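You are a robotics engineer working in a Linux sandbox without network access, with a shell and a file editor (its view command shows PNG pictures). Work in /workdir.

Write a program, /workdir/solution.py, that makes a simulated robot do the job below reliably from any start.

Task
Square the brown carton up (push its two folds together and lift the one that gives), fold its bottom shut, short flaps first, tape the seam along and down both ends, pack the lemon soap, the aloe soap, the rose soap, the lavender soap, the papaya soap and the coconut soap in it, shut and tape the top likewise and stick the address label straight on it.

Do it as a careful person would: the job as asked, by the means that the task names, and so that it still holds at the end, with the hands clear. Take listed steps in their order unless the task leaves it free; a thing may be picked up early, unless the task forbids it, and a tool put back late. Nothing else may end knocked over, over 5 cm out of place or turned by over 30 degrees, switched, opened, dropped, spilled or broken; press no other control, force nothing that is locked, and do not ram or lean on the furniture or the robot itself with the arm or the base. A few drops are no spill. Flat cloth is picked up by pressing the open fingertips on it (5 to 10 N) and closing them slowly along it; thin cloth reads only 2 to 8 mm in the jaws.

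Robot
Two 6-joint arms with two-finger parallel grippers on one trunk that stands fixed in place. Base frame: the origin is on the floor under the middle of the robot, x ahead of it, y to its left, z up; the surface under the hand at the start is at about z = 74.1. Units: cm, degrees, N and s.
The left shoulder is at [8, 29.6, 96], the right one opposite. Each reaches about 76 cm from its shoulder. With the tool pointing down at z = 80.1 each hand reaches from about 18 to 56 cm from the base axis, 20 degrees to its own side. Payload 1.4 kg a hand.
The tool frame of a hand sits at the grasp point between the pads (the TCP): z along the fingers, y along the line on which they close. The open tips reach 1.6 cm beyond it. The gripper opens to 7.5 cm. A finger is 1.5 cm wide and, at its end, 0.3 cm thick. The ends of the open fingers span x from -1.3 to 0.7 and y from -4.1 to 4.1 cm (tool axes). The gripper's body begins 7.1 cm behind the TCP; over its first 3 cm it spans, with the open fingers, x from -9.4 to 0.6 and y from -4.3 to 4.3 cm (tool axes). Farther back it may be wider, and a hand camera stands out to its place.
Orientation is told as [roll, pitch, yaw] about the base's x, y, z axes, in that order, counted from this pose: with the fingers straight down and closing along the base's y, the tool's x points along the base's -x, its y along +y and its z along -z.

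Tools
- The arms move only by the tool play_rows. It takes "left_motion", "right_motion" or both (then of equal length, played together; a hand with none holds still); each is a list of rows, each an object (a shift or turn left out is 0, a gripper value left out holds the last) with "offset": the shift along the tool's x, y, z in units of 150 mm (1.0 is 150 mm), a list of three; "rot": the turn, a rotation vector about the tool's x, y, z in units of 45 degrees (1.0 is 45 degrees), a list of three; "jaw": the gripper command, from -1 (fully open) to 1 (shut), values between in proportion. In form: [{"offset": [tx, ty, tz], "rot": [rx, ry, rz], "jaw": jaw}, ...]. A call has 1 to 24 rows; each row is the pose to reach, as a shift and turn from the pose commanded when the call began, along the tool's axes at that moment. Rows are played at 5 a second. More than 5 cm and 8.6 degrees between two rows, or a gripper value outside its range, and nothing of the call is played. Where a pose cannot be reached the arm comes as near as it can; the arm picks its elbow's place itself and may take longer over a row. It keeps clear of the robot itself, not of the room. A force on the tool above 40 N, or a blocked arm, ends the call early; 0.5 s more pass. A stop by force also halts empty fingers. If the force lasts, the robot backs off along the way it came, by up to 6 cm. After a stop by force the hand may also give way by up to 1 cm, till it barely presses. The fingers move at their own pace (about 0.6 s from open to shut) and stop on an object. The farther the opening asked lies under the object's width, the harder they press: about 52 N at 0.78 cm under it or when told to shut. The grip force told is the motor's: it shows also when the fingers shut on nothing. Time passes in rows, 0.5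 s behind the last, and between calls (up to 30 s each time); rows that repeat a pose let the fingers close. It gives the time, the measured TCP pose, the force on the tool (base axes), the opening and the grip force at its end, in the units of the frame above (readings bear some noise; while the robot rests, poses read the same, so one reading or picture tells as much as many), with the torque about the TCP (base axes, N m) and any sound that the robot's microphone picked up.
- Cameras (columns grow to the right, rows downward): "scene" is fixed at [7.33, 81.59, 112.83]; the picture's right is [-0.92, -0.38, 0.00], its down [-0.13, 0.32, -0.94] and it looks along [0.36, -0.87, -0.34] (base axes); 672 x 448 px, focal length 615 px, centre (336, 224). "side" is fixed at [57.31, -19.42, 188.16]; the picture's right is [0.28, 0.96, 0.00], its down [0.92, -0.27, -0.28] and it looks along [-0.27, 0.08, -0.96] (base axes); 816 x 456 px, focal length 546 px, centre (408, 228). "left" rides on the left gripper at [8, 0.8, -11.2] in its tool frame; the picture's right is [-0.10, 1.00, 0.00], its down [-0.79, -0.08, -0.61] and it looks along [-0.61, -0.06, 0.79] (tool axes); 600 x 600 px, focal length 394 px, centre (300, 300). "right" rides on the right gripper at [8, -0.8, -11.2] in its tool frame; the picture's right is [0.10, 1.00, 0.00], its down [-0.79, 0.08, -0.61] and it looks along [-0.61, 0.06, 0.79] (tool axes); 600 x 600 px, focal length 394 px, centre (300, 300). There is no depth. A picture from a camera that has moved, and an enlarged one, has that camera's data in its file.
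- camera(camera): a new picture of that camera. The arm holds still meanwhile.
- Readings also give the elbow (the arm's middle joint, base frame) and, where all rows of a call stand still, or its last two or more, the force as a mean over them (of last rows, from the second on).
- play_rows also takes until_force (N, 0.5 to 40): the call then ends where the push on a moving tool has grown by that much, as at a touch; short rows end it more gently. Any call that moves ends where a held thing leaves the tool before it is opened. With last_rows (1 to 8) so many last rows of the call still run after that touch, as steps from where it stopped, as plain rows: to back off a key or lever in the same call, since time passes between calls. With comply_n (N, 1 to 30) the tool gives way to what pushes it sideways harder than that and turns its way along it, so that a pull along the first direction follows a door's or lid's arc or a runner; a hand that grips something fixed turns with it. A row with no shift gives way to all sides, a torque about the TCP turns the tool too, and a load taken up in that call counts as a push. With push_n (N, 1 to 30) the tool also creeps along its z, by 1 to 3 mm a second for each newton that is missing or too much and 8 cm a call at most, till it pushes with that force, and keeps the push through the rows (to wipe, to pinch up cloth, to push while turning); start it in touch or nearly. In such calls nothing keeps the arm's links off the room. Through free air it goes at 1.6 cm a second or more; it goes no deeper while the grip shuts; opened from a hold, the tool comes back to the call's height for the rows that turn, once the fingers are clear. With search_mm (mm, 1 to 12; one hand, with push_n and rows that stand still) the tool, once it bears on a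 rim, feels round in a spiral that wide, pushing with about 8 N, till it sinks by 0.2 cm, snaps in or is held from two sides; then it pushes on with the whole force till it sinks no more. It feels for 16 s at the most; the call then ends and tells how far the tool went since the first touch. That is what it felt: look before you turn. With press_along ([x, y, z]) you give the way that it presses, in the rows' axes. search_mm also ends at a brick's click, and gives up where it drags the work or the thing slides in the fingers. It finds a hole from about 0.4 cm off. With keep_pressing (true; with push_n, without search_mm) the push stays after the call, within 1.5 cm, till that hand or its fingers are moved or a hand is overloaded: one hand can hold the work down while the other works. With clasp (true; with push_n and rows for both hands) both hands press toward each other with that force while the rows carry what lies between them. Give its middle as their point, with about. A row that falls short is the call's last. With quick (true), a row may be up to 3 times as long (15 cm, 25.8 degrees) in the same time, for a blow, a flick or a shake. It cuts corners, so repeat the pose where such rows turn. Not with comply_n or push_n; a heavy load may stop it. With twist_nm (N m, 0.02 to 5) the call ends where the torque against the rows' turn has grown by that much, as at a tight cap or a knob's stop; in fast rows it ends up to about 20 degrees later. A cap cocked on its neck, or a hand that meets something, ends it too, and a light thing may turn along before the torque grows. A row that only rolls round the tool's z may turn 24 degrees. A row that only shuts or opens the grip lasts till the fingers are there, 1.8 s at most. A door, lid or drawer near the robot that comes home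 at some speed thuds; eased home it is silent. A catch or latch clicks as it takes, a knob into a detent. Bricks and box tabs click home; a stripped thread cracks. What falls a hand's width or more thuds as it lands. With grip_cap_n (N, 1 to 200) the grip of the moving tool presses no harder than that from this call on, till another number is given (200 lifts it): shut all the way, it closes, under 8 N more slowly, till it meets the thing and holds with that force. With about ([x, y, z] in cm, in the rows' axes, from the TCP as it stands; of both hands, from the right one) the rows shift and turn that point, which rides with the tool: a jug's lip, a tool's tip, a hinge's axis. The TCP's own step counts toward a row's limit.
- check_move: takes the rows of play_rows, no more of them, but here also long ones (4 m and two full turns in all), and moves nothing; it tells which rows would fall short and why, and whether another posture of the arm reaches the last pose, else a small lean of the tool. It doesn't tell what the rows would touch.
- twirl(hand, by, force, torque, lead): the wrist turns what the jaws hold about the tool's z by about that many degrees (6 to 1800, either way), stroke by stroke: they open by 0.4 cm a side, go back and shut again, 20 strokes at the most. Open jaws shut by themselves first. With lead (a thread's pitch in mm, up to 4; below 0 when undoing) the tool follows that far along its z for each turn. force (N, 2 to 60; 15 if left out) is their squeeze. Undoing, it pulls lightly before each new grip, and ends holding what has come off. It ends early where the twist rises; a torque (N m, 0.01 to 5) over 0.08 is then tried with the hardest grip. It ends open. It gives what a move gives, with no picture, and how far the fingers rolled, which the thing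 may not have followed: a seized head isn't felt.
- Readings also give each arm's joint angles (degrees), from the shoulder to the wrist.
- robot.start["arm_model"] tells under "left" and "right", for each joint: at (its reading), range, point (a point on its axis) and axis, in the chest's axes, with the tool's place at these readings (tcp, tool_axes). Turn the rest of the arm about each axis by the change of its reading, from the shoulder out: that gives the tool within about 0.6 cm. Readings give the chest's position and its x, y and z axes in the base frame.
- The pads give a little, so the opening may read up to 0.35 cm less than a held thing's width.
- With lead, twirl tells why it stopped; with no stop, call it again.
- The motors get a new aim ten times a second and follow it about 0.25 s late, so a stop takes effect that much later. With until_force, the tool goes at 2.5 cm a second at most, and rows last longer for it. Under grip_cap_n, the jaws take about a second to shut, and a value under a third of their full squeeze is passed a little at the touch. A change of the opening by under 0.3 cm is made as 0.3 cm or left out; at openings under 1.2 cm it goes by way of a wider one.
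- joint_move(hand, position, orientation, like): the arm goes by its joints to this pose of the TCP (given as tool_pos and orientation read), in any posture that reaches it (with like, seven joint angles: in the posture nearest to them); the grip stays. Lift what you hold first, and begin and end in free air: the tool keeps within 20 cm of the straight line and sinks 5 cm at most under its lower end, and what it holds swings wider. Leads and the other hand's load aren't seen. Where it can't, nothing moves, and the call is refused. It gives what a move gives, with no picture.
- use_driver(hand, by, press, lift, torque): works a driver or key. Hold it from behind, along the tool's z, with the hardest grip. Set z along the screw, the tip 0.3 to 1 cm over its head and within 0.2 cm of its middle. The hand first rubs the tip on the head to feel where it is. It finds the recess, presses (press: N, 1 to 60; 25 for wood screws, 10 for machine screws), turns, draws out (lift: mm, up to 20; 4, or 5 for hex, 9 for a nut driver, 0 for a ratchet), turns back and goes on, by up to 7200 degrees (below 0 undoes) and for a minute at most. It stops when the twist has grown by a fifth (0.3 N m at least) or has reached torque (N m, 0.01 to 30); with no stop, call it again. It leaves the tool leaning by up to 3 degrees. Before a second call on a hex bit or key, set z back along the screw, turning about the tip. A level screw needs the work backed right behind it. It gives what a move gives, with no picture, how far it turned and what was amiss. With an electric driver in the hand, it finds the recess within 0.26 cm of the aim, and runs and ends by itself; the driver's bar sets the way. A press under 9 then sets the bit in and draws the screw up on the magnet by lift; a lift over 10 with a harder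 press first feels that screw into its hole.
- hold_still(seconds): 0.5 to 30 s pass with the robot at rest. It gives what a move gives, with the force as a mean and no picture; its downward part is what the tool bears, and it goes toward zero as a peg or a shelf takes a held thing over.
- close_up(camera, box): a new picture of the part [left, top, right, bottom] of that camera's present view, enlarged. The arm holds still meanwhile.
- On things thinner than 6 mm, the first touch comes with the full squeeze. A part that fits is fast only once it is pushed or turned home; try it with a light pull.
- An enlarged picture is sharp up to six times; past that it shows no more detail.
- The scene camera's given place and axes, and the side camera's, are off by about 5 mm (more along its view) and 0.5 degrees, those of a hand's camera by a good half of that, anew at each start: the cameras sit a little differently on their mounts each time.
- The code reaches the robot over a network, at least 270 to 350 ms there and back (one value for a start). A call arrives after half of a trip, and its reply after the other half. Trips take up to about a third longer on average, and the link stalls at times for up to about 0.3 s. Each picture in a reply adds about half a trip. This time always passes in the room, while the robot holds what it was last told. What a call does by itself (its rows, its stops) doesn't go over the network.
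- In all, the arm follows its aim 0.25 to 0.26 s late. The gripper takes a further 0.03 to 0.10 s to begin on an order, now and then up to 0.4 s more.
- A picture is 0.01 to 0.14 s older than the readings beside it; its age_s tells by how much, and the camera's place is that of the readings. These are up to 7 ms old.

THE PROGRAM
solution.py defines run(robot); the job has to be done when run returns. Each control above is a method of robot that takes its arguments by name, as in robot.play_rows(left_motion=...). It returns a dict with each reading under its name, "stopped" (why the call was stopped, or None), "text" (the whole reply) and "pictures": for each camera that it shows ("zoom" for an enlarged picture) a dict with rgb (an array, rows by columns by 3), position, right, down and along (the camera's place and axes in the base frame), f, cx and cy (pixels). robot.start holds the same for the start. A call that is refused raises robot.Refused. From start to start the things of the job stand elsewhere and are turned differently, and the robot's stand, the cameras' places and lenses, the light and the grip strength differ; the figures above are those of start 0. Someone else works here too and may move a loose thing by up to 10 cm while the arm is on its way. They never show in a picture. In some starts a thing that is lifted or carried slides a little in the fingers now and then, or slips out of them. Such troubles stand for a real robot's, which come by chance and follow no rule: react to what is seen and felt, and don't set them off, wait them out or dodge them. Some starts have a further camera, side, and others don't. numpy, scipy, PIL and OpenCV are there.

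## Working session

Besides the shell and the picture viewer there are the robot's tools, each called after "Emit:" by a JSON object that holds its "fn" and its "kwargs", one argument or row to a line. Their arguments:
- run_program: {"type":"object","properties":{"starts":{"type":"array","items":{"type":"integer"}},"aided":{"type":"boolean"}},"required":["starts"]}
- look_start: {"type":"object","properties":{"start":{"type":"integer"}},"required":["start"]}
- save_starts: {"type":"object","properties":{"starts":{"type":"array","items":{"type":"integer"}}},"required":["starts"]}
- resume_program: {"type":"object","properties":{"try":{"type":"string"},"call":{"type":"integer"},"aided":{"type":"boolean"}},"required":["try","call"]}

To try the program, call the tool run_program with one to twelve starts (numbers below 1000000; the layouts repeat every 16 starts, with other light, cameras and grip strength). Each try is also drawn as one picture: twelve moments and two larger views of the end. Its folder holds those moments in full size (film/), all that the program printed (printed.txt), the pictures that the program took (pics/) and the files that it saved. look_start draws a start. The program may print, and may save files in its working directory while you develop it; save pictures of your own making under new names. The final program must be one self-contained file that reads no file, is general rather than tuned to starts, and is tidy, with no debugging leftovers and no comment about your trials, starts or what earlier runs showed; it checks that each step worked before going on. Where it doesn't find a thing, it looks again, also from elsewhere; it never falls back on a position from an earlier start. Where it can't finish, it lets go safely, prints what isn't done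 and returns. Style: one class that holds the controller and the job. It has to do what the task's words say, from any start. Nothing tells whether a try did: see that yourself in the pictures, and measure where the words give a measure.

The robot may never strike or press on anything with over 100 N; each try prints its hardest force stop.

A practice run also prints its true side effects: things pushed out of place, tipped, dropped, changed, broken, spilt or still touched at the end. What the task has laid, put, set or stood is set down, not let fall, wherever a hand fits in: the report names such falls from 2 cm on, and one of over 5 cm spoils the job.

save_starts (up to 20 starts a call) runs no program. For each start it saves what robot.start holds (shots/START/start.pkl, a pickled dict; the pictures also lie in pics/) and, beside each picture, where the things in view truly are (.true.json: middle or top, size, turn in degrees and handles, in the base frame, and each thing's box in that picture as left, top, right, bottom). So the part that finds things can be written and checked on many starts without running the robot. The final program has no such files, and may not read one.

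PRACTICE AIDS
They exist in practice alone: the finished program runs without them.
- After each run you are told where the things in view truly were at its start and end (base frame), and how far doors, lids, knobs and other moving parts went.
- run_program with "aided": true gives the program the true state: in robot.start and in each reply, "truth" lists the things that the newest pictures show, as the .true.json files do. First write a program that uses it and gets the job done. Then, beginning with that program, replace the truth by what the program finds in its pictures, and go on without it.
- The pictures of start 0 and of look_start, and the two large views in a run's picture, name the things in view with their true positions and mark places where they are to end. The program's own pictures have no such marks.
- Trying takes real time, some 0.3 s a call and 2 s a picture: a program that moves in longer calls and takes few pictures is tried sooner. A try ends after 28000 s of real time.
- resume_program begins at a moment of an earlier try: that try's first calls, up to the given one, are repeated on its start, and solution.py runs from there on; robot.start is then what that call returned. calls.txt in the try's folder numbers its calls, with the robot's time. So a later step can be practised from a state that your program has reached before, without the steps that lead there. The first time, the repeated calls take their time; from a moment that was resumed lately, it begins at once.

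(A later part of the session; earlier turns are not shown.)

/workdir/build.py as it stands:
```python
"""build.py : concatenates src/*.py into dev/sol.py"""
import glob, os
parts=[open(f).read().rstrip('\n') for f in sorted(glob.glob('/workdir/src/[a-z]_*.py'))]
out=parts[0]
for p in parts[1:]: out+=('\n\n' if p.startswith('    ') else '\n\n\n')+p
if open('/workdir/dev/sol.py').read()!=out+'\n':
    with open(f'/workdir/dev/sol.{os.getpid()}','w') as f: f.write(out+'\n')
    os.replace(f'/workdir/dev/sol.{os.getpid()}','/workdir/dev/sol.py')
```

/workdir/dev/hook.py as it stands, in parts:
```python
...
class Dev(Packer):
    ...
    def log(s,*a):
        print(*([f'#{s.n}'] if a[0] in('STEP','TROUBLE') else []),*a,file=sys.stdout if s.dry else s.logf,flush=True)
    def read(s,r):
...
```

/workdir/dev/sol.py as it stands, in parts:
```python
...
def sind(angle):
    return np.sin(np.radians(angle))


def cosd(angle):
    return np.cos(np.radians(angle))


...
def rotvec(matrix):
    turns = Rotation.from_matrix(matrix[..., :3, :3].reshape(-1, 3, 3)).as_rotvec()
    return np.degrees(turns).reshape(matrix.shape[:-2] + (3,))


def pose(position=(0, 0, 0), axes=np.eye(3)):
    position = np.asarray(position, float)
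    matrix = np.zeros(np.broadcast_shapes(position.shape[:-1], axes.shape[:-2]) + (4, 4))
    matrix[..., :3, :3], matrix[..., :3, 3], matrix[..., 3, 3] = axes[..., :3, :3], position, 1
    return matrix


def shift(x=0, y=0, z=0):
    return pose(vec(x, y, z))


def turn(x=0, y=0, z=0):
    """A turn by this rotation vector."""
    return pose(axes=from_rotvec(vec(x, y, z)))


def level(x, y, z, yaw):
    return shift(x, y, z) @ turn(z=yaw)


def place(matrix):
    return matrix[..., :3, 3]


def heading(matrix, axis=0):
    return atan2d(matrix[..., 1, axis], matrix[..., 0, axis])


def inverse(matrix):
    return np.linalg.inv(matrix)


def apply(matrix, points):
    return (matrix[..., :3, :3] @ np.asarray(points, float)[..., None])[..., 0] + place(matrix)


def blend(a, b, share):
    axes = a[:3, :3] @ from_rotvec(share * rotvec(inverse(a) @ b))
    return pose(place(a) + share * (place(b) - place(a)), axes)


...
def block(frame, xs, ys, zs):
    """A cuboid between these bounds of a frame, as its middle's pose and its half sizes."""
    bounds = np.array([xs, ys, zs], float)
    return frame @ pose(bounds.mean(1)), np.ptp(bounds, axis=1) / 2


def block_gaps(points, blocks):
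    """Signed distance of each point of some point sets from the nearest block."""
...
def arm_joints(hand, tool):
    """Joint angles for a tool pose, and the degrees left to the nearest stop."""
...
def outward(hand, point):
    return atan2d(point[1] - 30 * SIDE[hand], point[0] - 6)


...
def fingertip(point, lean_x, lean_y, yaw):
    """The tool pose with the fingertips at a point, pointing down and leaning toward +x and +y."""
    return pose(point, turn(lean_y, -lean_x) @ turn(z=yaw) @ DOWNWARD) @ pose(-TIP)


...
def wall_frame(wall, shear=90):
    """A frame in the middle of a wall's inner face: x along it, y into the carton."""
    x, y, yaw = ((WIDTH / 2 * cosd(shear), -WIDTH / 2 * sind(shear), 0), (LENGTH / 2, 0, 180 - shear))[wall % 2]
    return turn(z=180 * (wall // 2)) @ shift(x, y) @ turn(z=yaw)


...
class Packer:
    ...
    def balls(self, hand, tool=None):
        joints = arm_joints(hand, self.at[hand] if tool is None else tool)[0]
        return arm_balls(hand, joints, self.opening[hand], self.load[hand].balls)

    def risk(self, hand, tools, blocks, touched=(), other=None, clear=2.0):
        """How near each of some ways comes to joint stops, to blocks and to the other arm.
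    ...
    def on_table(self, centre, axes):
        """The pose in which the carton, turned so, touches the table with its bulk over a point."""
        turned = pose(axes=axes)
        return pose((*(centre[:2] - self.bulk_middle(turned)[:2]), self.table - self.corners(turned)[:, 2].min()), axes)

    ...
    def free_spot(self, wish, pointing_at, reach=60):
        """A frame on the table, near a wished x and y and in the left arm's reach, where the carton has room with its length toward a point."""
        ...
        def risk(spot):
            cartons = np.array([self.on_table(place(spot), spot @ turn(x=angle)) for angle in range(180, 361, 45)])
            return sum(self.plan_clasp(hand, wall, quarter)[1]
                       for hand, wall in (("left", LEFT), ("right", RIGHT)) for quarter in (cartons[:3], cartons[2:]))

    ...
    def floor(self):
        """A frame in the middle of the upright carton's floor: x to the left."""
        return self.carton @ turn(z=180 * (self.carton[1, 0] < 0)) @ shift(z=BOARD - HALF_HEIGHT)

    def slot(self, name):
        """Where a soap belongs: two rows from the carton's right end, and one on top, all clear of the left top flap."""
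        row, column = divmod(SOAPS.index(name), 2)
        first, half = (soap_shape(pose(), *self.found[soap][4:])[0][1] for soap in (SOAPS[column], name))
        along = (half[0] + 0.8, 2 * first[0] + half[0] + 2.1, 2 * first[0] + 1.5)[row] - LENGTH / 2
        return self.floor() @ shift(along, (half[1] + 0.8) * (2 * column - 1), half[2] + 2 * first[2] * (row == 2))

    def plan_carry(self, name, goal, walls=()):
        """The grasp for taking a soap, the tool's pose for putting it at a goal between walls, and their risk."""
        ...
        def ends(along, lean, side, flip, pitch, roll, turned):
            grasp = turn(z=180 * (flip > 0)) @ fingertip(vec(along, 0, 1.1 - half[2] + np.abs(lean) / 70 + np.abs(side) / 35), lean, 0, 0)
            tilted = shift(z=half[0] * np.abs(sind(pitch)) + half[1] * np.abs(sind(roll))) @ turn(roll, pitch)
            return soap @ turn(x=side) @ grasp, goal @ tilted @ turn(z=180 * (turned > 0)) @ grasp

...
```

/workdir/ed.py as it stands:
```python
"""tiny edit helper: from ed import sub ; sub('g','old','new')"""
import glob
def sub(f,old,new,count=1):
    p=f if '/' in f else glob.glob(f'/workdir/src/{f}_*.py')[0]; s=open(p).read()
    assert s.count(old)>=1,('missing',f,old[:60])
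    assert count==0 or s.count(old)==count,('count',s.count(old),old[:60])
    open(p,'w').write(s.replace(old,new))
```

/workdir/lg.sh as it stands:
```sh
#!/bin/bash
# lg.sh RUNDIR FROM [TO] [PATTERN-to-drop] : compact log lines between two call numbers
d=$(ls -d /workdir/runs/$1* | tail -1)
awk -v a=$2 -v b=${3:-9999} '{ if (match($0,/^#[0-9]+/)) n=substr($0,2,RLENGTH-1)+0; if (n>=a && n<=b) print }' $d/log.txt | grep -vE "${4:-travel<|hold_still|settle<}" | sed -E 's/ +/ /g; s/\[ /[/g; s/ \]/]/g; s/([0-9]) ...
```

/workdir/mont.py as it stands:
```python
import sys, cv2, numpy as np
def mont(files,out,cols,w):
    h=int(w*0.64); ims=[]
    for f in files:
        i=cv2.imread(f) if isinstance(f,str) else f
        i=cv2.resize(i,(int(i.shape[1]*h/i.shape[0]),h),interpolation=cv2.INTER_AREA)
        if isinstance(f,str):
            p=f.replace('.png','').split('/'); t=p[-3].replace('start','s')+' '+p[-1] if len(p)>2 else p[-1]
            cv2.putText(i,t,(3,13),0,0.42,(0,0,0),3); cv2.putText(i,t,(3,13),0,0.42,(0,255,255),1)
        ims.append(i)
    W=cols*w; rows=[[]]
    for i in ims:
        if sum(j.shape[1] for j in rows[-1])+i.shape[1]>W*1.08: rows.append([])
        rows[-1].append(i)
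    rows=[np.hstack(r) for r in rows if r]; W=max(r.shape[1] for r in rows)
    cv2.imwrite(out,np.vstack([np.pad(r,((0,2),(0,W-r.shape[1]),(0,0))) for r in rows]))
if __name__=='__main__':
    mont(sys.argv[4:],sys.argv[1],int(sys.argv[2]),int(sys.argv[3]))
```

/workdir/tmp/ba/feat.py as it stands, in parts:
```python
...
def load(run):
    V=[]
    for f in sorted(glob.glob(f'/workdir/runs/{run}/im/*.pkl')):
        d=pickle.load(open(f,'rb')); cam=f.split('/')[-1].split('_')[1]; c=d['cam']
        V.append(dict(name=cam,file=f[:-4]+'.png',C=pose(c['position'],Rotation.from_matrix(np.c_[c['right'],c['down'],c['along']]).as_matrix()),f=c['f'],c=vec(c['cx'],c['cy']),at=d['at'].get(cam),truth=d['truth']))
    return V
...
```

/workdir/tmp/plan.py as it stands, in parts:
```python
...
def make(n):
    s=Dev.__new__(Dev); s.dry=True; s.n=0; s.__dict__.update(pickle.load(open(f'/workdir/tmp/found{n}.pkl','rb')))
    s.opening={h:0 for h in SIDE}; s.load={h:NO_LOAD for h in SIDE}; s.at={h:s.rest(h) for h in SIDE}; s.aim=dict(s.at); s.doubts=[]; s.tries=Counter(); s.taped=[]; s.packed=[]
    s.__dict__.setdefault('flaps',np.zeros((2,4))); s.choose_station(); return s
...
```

```bash
cd /workdir && sed -i "s/if a\[0\] in('STEP','TROUBLE')/if str(a[0]) in('STEP','TROUBLE')/" dev/hook.py; ./lg.sh 082 66 999 xx | cut -c1-90 | head -12; python3 - <<'EOF'
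import pickle,sys; sys.path.insert(0,'/workdir/dev')
d=pickle.load(open('/workdir/runs/082_start44/st/66.pkl','rb'))['truth']
print(d['label feeder']['size'],d['address label']['size'])
EOF
python3 mont.py tmp/m.png 2 450 runs/082*/im/*.png
```

```text
#66 t104 travel<take_label |R [30.3 -41.5 85.8] e[0.3 -0.1 0.3] F[0 0 0] w3.5 
#67 t105 steer<take_label |R [30.3 -41.5 85.8] e[0.3 -0.1 0.3] F[0 1 1] w3.5 
#68 t106 settle<steer |R [29.8 -41.2 85.3] e[0.1 0 0.1] F[0 0 1] w3.5 
#69 t107 settle<steer |R [30 -41.4 85.5] e[0.1 0 0] F[1 -1 0] w3.5 
#70 t108 steer<take_label |R [31.6 -41.1 84.9] e[-0.4 0.3 -0.3] F[-1 0 0] w3.5 
#71 t110 settle<steer |R [32.2 -41.5 85.3] e[-0.3 0.2 -0.2] F[-1 0 0] w3.5 
#72 t111 steer<take_label |R [34.6 -41.5 85] e[-0.5 0.2 -0.3] F[-1 0 1] w3.5 
#73 t113 steer<take_label |R [34.9 -41.5 86.5] e[-0.2 0.1 -0.5] F[1 -1 -1] w3.5 
#74 t115 grip<take_label |R [35 -41.5 86.6] e[-0.1 0.1 -0.3] F[0 0 0] w0.0 
#76 t122 take_label |R [28.1 -41.3 96.8] e[-0.1 0.1 -0.2] F[-1 0 -1] w0.0 
#77 shot scene label: C[36.2 0.6 75.5] u89 z[1.1 57.3 0] sh2 bot[0 0 ? ?] top[? 0 ? ?] 
#78 shot right label: C[36.2 0.6 75.5] u89 z[1.1 57.3 0] sh2 bot[0 0 ? ?] top[? 0 ? ?] 
[12.0, 11.8, 7.5] [7.6, 11.4, 0.0]
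```

View /workdir/tmp/m.png

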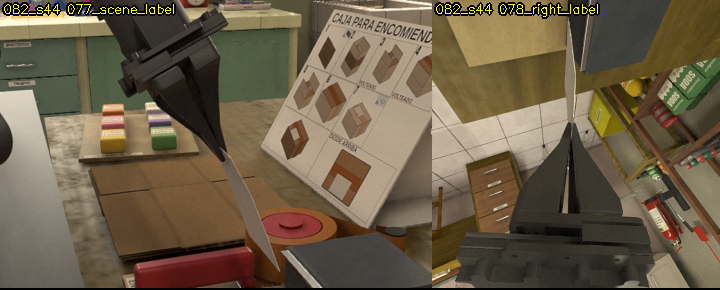

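```bash
cd /workdir; cat > tmp/k8.py <<'EOF'
from plan import *
s=make(9); s.shear=90; s.flaps[BOTTOM]=90; s.furniture={}; s.opening['left']=5.9
for rad in (43.5,39):
    spot=level(6+rad*cosd(-48),30+rad*sind(-48),s.table,132); s.carton=s.on_table(place(spot),spot); floor=s.floor()
    walls = [block(floor @ wall_frame(wall), (-15, 15), (-9, 0), (0, 2 * HALF_HEIGHT + FLAP - 0.5)) for wall in range(4)]
    for x,lean,roll in ((-3.3,14,8),(-5.7,22,8),(-1.8,5,8),(0.9,-3,8),(0.9,-8,8),(0.9,-8,0),(2,-12,8),(3.3,-18,8)):
        T=floor@shift(x,-3.3,3.5)@fingertip((0,0,0),-lean,-roll,180)@pose(TIP); c,r,_=s.balls('left',T)
        print(rad,x,lean,roll,[round(float((block_gaps(c,[w])-r).min()),1) for w in walls],arm_joints('left',T)[1].round(),s.risk('left',T[None],[],walls,clear=1.2).round(1),apply(inverse(floor)@T,KNUCKLE))
EOF
cd tmp; python3 k8.py
```

```text
43.5 -3.3 14 8 [0.1, 0.7, 5.0, 0.2] 44.0 2.1 [-3.6 -0.9 20.5]
43.5 -5.7 22 8 [0.1, 1.9, 4.9, -1.2] 50.0 8.4 [-3.6 -0.9 20.4]
43.5 -1.8 5 8 [0.1, 0.9, 5.0, -0.7] 31.0 4.8 [-4.7 -1.  20.3]
43.5 0.9 -3 8 [0.1, -0.1, 5.1, -2.0] 27.0 12.0 [-4.4 -1.  19.7]
43.5 0.9 -8 8 [0.0, 1.0, 5.1, -3.1] 14.0 21.6 [-5.8 -1.  19.2]
43.5 0.9 -8 0 [-0.8, 1.0, 5.8, -3.0] 13.0 21.9 [-5.8 -3.3 19.4]
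43.5 2 -12 8 [-0.0, 0.8, 5.1, -4.0] 11.0 31.5 [-5.8 -1.1 18.7]
43.5 3.3 -18 8 [-0.1, 1.0, 5.1, -4.5] 5.0 39.2 [-6.  -1.1 17.8]
39 -3.3 14 8 [0.1, 0.7, 5.0, 0.2] 59.0 2.1 [-3.6 -0.9 20.5]
39 -5.7 22 8 [0.1, 1.9, 4.9, -1.2] 69.0 8.4 [-3.6 -0.9 20.4]
39 -1.8 5 8 [0.1, 0.9, 5.0, -0.7] 46.0 4.8 [-4.7 -1.  20.3]
39 0.9 -3 8 [0.1, -0.1, 5.1, -2.0] 38.0 12.0 [-4.4 -1.  19.7]
39 0.9 -8 8 [0.0, 1.0, 5.1, -3.1] 30.0 21.6 [-5.8 -1.  19.2]
39 0.9 -8 0 [-0.8, 1.0, 5.8, -3.0] 29.0 21.9 [-5.8 -3.3 19.4]
39 2 -12 8 [-0.0, 0.8, 5.1, -4.0] 26.0 31.5 [-5.8 -1.1 18.7]
39 3.3 -18 8 [-0.1, 1.0, 5.1, -4.5] 19.0 37.3 [-6.  -1.1 17.8]
```

```bash
cd /workdir && cat > tmp/e1.py <<'EOF'
import sys; sys.path.insert(0,'/workdir')
from ed import sub
sub('k','''        along = (half[0] + 0.8, 2 * first[0] + half[0] + 2.1, 2 * first[0] + 1.5)[row] - LENGTH / 2
        return self.floor() @ shift(along, (half[1] + 0.8) * (2 * column - 1), half[2] + 2 * first[2] * (row == 2))
''','''        along = (half[0] + 1.4, 2 * first[0] + half[0] + 3, 2 * first[0] + 1.5)[row] - LENGTH / 2
        return self.floor() @ shift(along, (half[1] + 0.8) * (2 * column - 1), half[2] + (0, 0.3, 2 * first[2])[row])
''')
sub('k','''        def ends(along, lean, side, flip, pitch, roll, turned):
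            grasp = turn(z=180 * (flip > 0)) @ fingertip(vec(along, 0, 1.1 - half[2] + np.abs(lean) / 70 + np.abs(side) / 35), lean, 0, 0)
''','''        def ends(along, lean, side, flip, pitch, roll):
            grasp = fingertip(vec(along, 0, 1.2 - half[2] + np.abs(lean) / 70 + np.abs(side) / 35), lean, 0, 0)
''')
sub('k','return soap @ turn(x=side) @ grasp, goal @ tilted @ turn(z=180 * (turned > 0)) @ grasp','return soap @ turn(z=180 * (flip > 0)) @ turn(x=side) @ grasp, goal @ tilted @ turn(z=180) @ grasp')
sub('k','vec(4, 25, 10, 99, 9, 9, 99)','vec(4, 25, 10, 99, 12, 9)')
sub('k','[(-size, size) for size in (half[0] - 1.1, 46, 20, 1, 15, 12, 1)], 400, 10)','[(1.1 - half[0], 0)] + [(-size, size) for size in (46, 20, 1, 15, 12)], 400, 8)')
sub('k','heading(soap) + outward("left", spot) - outward("left", place(soap)))','outward("left", spot) + 180)')
sub('k','floor @ shift(-0.4) @ wall_frame(wall)','floor @ wall_frame(wall)')
sub('k','- 1.2 * floor[:3, 0]','- 1.8 * floor[:3, 0]')
sub('g','self.free_spot((35, -3), (6, 30), 43.5)','self.free_spot((34, 0), (6, 30), 41.5)')
EOF
python3 tmp/e1.py; cat > tmp/k8.py <<'EOF'
from plan import *
s=make(9); s.shear=90; s.flaps[BOTTOM]=90
s.carton=s.on_table(place(s.packing_spot),s.packing_spot); floor=s.floor()
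walls = [block(floor @ wall_frame(wall), (-15, 15), (-9, 0), (0, 2 * HALF_HEIGHT + FLAP - 0.5)) for wall in range(4)]
for name in SOAPS[::2]:
    grasp,put,risk=s.plan_carry(name,s.slot(name),walls)
    way = np.array([*floor @ fingertip(vec(vec(0, 2, -0.6), 0, vec(23, 9.5, 7)), vec(-25, 3, 3), 0, 180), shift(z=3) @ put, put])
    if name=='rose': way=np.r_[way,[pose(place(put) - 1.8 * floor[:3, 0], turn(*5 * floor[:3, 1]) @ put)]]
    for a,b in zip(way[:-1],way[1:]):
        T=np.array([blend(a,b,t) for t in np.linspace(0,1,9)]); c,r,_=s.balls('left',T); g=np.array([(block_gaps(c,[w])-r).min(-1) for w in walls])
        print('  to',place(inverse(floor)@b),rotvec(inverse(floor)@b@DOWNWARD@turn(z=180))[:2].round(),'min',g.min(1),'end',g[:,-1],arm_joints('left',T)[1].min().round())
EOF
cd tmp; python3 k8.py
```

```text
carry lemon [-1.  18.5 -0.4 -0.9  3.4 -5.6] 3.3
  to [ 2.2  0.  11.1] [ 0. -3.] min [2.7 4.2 2.7 3.3] end [2.7 4.2 2.7 3.3] 23.0
  to [-0.4  0.   8.6] [ 0. -3.] min [2.7 2.8 2.7 0.2] end [2.7 2.8 2.7 0.2] 22.0
  to [-4.2 -2.9  6.2] [-6. 22.] min [0.4 0.4 2.7 0.2] end [0.4 0.4 4.9 0.4] 22.0
  to [-4.2 -2.9  3.2] [-6. 22.] min [0.4 0.4 4.9 0.4] end [0.4 0.4 4.9 0.4] 63.0
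carry rose [ -2.4   4.2 -10.5  -1.  -15.   -6.9] 13.5
  to [ 2.2  0.  11.1] [ 0. -3.] min [2.7 4.2 2.7 3.3] end [2.7 4.2 2.7 3.3] 23.0
  to [-0.4  0.   8.6] [ 0. -3.] min [2.7 2.8 2.7 0.2] end [2.7 2.8 2.7 0.2] 22.0
  to [ 4.8 -2.8  8.3] [ -7. -11.] min [0.6 2.2 2.7 0.2] end [0.6 2.2 4.9 1.6] 21.0
  to [ 4.8 -2.8  5.3] [ -7. -11.] min [ 0.6 -0.8  4.9 -0.7] end [ 0.6 -0.8  4.9 -0.7] 21.0
  to [ 3.  -2.8  5.3] [-7. -6.] min [ 0.6 -1.2  4.9 -0.7] end [ 0.6 -1.2  4.9 -0.3] 26.0
carry papaya [-2.4  2.  -0.2 -0.3 -4.2 -9.2] 2.3
  to [ 2.2  0.  11.1] [ 0. -3.] min [2.7 4.2 2.7 3.3] end [2.7 4.2 2.7 3.3] 23.0
  to [-0.4  0.   8.6] [ 0. -3.] min [2.7 2.8 2.7 0.2] end [2.7 2.8 2.7 0.2] 22.0
  to [ 0.1 -2.9  9.4] [-9. -2.] min [0.7 2.8 2.7 0.2] end [0.7 2.9 4.7 1. ] 22.0
  to [ 0.1 -2.9  6.4] [-9. -2.] min [0.7 0.8 4.7 0.7] end [0.7 0.8 4.7 0.7] 24.0
```

```bash
cd /workdir && ls . src dev tmp | head -150 && wc -l src/*.py
```

```text
.:
brief.sh
build.py
dev
dryall.sh
dsum.py
dsum.sh
ed.py
final.py
last.sh
lg.sh
mk.py
mont.py
pics
runs
shots
solution.py
src
start0
tmp
tr.sh

dev:
base.py
dry.py
exp.py
exp_full.py
geom.py
hook.py
sol.py
space.py
steps.py
t_kin.py
viz.py
vs.py
wrapper.py

src:
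a_geometry.py
b_arm.py
c_things.py
d_sight.py
e_control.py
f_look.py
g_square.py
h_flaps.py
i_tape.py
j_turn.py
k_soaps.py
l_label.py
m_job.py

tmp:
a.txt
b.txt
ba
cl.py
cl2.py
col.py
dry
dry_a.txt
dry_b.txt
dry_out.txt
drya
dryb
e1.py
find0.txt
find1.txt
find10.txt
find11.txt
find12.txt
find13.txt
find14.txt
find15.txt
find2.txt
find3.txt
find4.txt
find5.txt
find6.txt
find7.txt
find8.txt
find9.txt
found0.pkl
found1.pkl
found10.pkl
found11.pkl
found12.pkl
found13.pkl
found14.pkl
found15.pkl
found2.pkl
found3.pkl
found4.pkl
found5.pkl
found6.pkl
found7.pkl
found8.pkl
found9.pkl
g1.py
g2.py
gap.py
h_053_start2.png
h_053_start9.png
hold.py
k.py
k2.py
k3.py
k4.py
k5.py
k6.py
k7.py
k8.py
l.py
lab.py
m.png
m1.png
m2.png
ov.py
ov0.png
ov1.png
ov2.png
ov3.png
pi.py
pick_views.py
plan.py
pr.py
pr2.py
pr3.py
pr4.py
pr5.py
q.py
s.py
s1.py
scan.py
src_072
st.py
t2.py
t3.py
t_adj.py
t_fit.py
  146 src/a_geometry.py
  128 src/b_arm.py
  122 src/c_things.py
  295 src/d_sight.py
  264 src/e_control.py
  172 src/f_look.py
  192 src/g_square.py
  152 src/h_flaps.py
  110 src/i_tape.py
   53 src/j_turn.py
   81 src/k_soaps.py
   71 src/l_label.py
  115 src/m_job.py
 1901 total
```

```bash
cd /workdir && cat src/k_soaps.py && cat tmp/k8.py
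```

```text
    # Soaps

    def floor(self):
        """A frame in the middle of the upright carton's floor: x to the left."""
        return self.carton @ turn(z=180 * (self.carton[1, 0] < 0)) @ shift(z=BOARD - HALF_HEIGHT)

    def slot(self, name):
        """Where a soap belongs: two rows from the carton's right end, and one on top, all clear of the left top flap."""
        row, column = divmod(SOAPS.index(name), 2)
        first, half = (soap_shape(pose(), *self.found[soap][4:])[0][1] for soap in (SOAPS[column], name))
        along = (half[0] + 1.4, 2 * first[0] + half[0] + 3, 2 * first[0] + 1.5)[row] - LENGTH / 2
        return self.floor() @ shift(along, (half[1] + 0.8) * (2 * column - 1), half[2] + (0, 0.3, 2 * first[2])[row])

    def plan_carry(self, name, goal, walls=()):
        """The grasp for taking a soap, the tool's pose for putting it at a goal between walls, and their risk."""
        soap, half = self.furniture[name][0]
        self.opening["left"] = 2 * half[1] + 1
        under = block(soap, (-20, 20), (-20, 20), (-9, -half[2]))
        blocks = self.room("soap board", *SOAPS) + self.panels(*((BOTTOM, wall) for wall in range(4)))

        def ends(along, lean, side, flip, pitch, roll):
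            grasp = fingertip(vec(along, 0, 1.2 - half[2] + np.abs(lean) / 70 + np.abs(side) / 35), lean, 0, 0)
            tilted = shift(z=half[0] * np.abs(sind(pitch)) + half[1] * np.abs(sind(roll))) @ turn(roll, pitch)
            return soap @ turn(z=180 * (flip > 0)) @ turn(x=side) @ grasp, goal @ tilted @ turn(z=180) @ grasp

        def cost(*values):
            take, put = ends(*values)
            return (self.risk("left", np.concatenate([take, self.lifted("left", take)], 1), blocks, [under, *self.room(name)], clear=1.5)
                    + 2 * self.risk("left", put, [] if walls else blocks, walls, clear=1.2)
                    + ((vec(*values)[:, 0] / vec(4, 25, 10, 99, 12, 9))**2).sum(-1))

        values, risk = search(cost, [(1.1 - half[0], 0)] + [(-size, size) for size in (46, 20, 1, 15, 12)], 400, 8)
        self.log('carry', name, values, round(risk, 1))
        (take,), (put,) = ends(*values[:, None])
        return inverse(self.frame(name)) @ take, put, risk

    def spare_spot(self, name):
        """A free place on the table, in easy reach, for a soap."""
        soap, half = self.furniture[name][0]
        blocks, edge = self.room(name) + self.panels(), self.frame("table edge")

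        def cost(x, y):
            point = vec(x, y, self.table + 1)
            tight = np.maximum(7 - np.minimum(block_gaps(point, blocks), apply(inverse(edge), point)[..., 0]), 0)
            return (tight**2 + ((np.hypot(x - 6, y - 30) - 42) / 4)**2 + norm(point - place(soap)) / 20)[:, 0]

        spot = search(cost, [(20, 60), (5, 55)])[0]
        return level(*spot, self.table + half[2], outward("left", spot) + 180)

    def take_soap(self, name, grasp):
        self.pick_up("left", name, grasp, 2 * self.furniture[name][0][1][1], SOAP_BALLS, SOAP_WEIGHT)
        self.move({"left": self.lifted("left", self.frame(name) @ grasp)})

    def pack(self, name):
        """Puts a soap into the carton, or just nearer, if it can't be taken as the carton needs.

        The hand barely fits in, so its body passes the right flap's edge first and its camera the left one after that.
        """
        self.travel("right", self.rest("right"))
        floor = self.floor()
        walls = [block(floor @ wall_frame(wall), (-15, 15), (-9, 0), (0, 2 * HALF_HEIGHT + FLAP - 0.5)) for wall in range(4)]
        grasp, put, risk = self.plan_carry(name, self.slot(name), walls)
        if risk > 5 + 15 * self.tried(self.pack):
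            grasp, put, _ = self.plan_carry(name, self.spare_spot(name))
            self.take_soap(name, grasp)
            return self.carry_to("left", put @ inverse(grasp))
        way = np.array([*floor @ fingertip(vec(vec(0, 2, -0.6), 0, vec(23, 9.5, 7)), vec(-25, 3, 3), 0, 180), shift(z=3) @ put, put])
        self.take_soap(name, grasp)
        self.travel("left", way[0])
        self.check_carton(["left"])
        try:
            self.steer({"left": way})
            if name in SOAPS[2:4]:
                way[-2:] = pose(place(way[-2:]) - 1.8 * floor[:3, 0], turn(*5 * floor[:3, 1]) @ put)
                self.move({"left": way[-1]}, step=0.6)
            self.load["left"] = NO_LOAD
            self.grip("left", self.width["left"] + 0.9)
            self.packed.append(name)
        finally:
            self.move({"left": way[(place(way[1:-1])[:, 2] > place(self.at["left"])[2]).sum()::-1]}, step=1.5)
        self.shot('left', tag='packed')
from plan import *
s=make(9); s.shear=90; s.flaps[BOTTOM]=90
s.carton=s.on_table(place(s.packing_spot),s.packing_spot); floor=s.floor()
walls = [block(floor @ wall_frame(wall), (-15, 15), (-9, 0), (0, 2 * HALF_HEIGHT + FLAP - 0.5)) for wall in range(4)]
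for name in SOAPS[::2]:
    grasp,put,risk=s.plan_carry(name,s.slot(name),walls)
    way = np.array([*floor @ fingertip(vec(vec(0, 2, -0.6), 0, vec(23, 9.5, 7)), vec(-25, 3, 3), 0, 180), shift(z=3) @ put, put])
    if name=='rose': way=np.r_[way,[pose(place(put) - 1.8 * floor[:3, 0], turn(*5 * floor[:3, 1]) @ put)]]
    for a,b in zip(way[:-1],way[1:]):
        T=np.array([blend(a,b,t) for t in np.linspace(0,1,9)]); c,r,_=s.balls('left',T); g=np.array([(block_gaps(c,[w])-r).min(-1) for w in walls])
        print('  to',place(inverse(floor)@b),rotvec(inverse(floor)@b@DOWNWARD@turn(z=180))[:2].round(),'min',g.min(1),'end',g[:,-1],arm_joints('left',T)[1].min().round())
```

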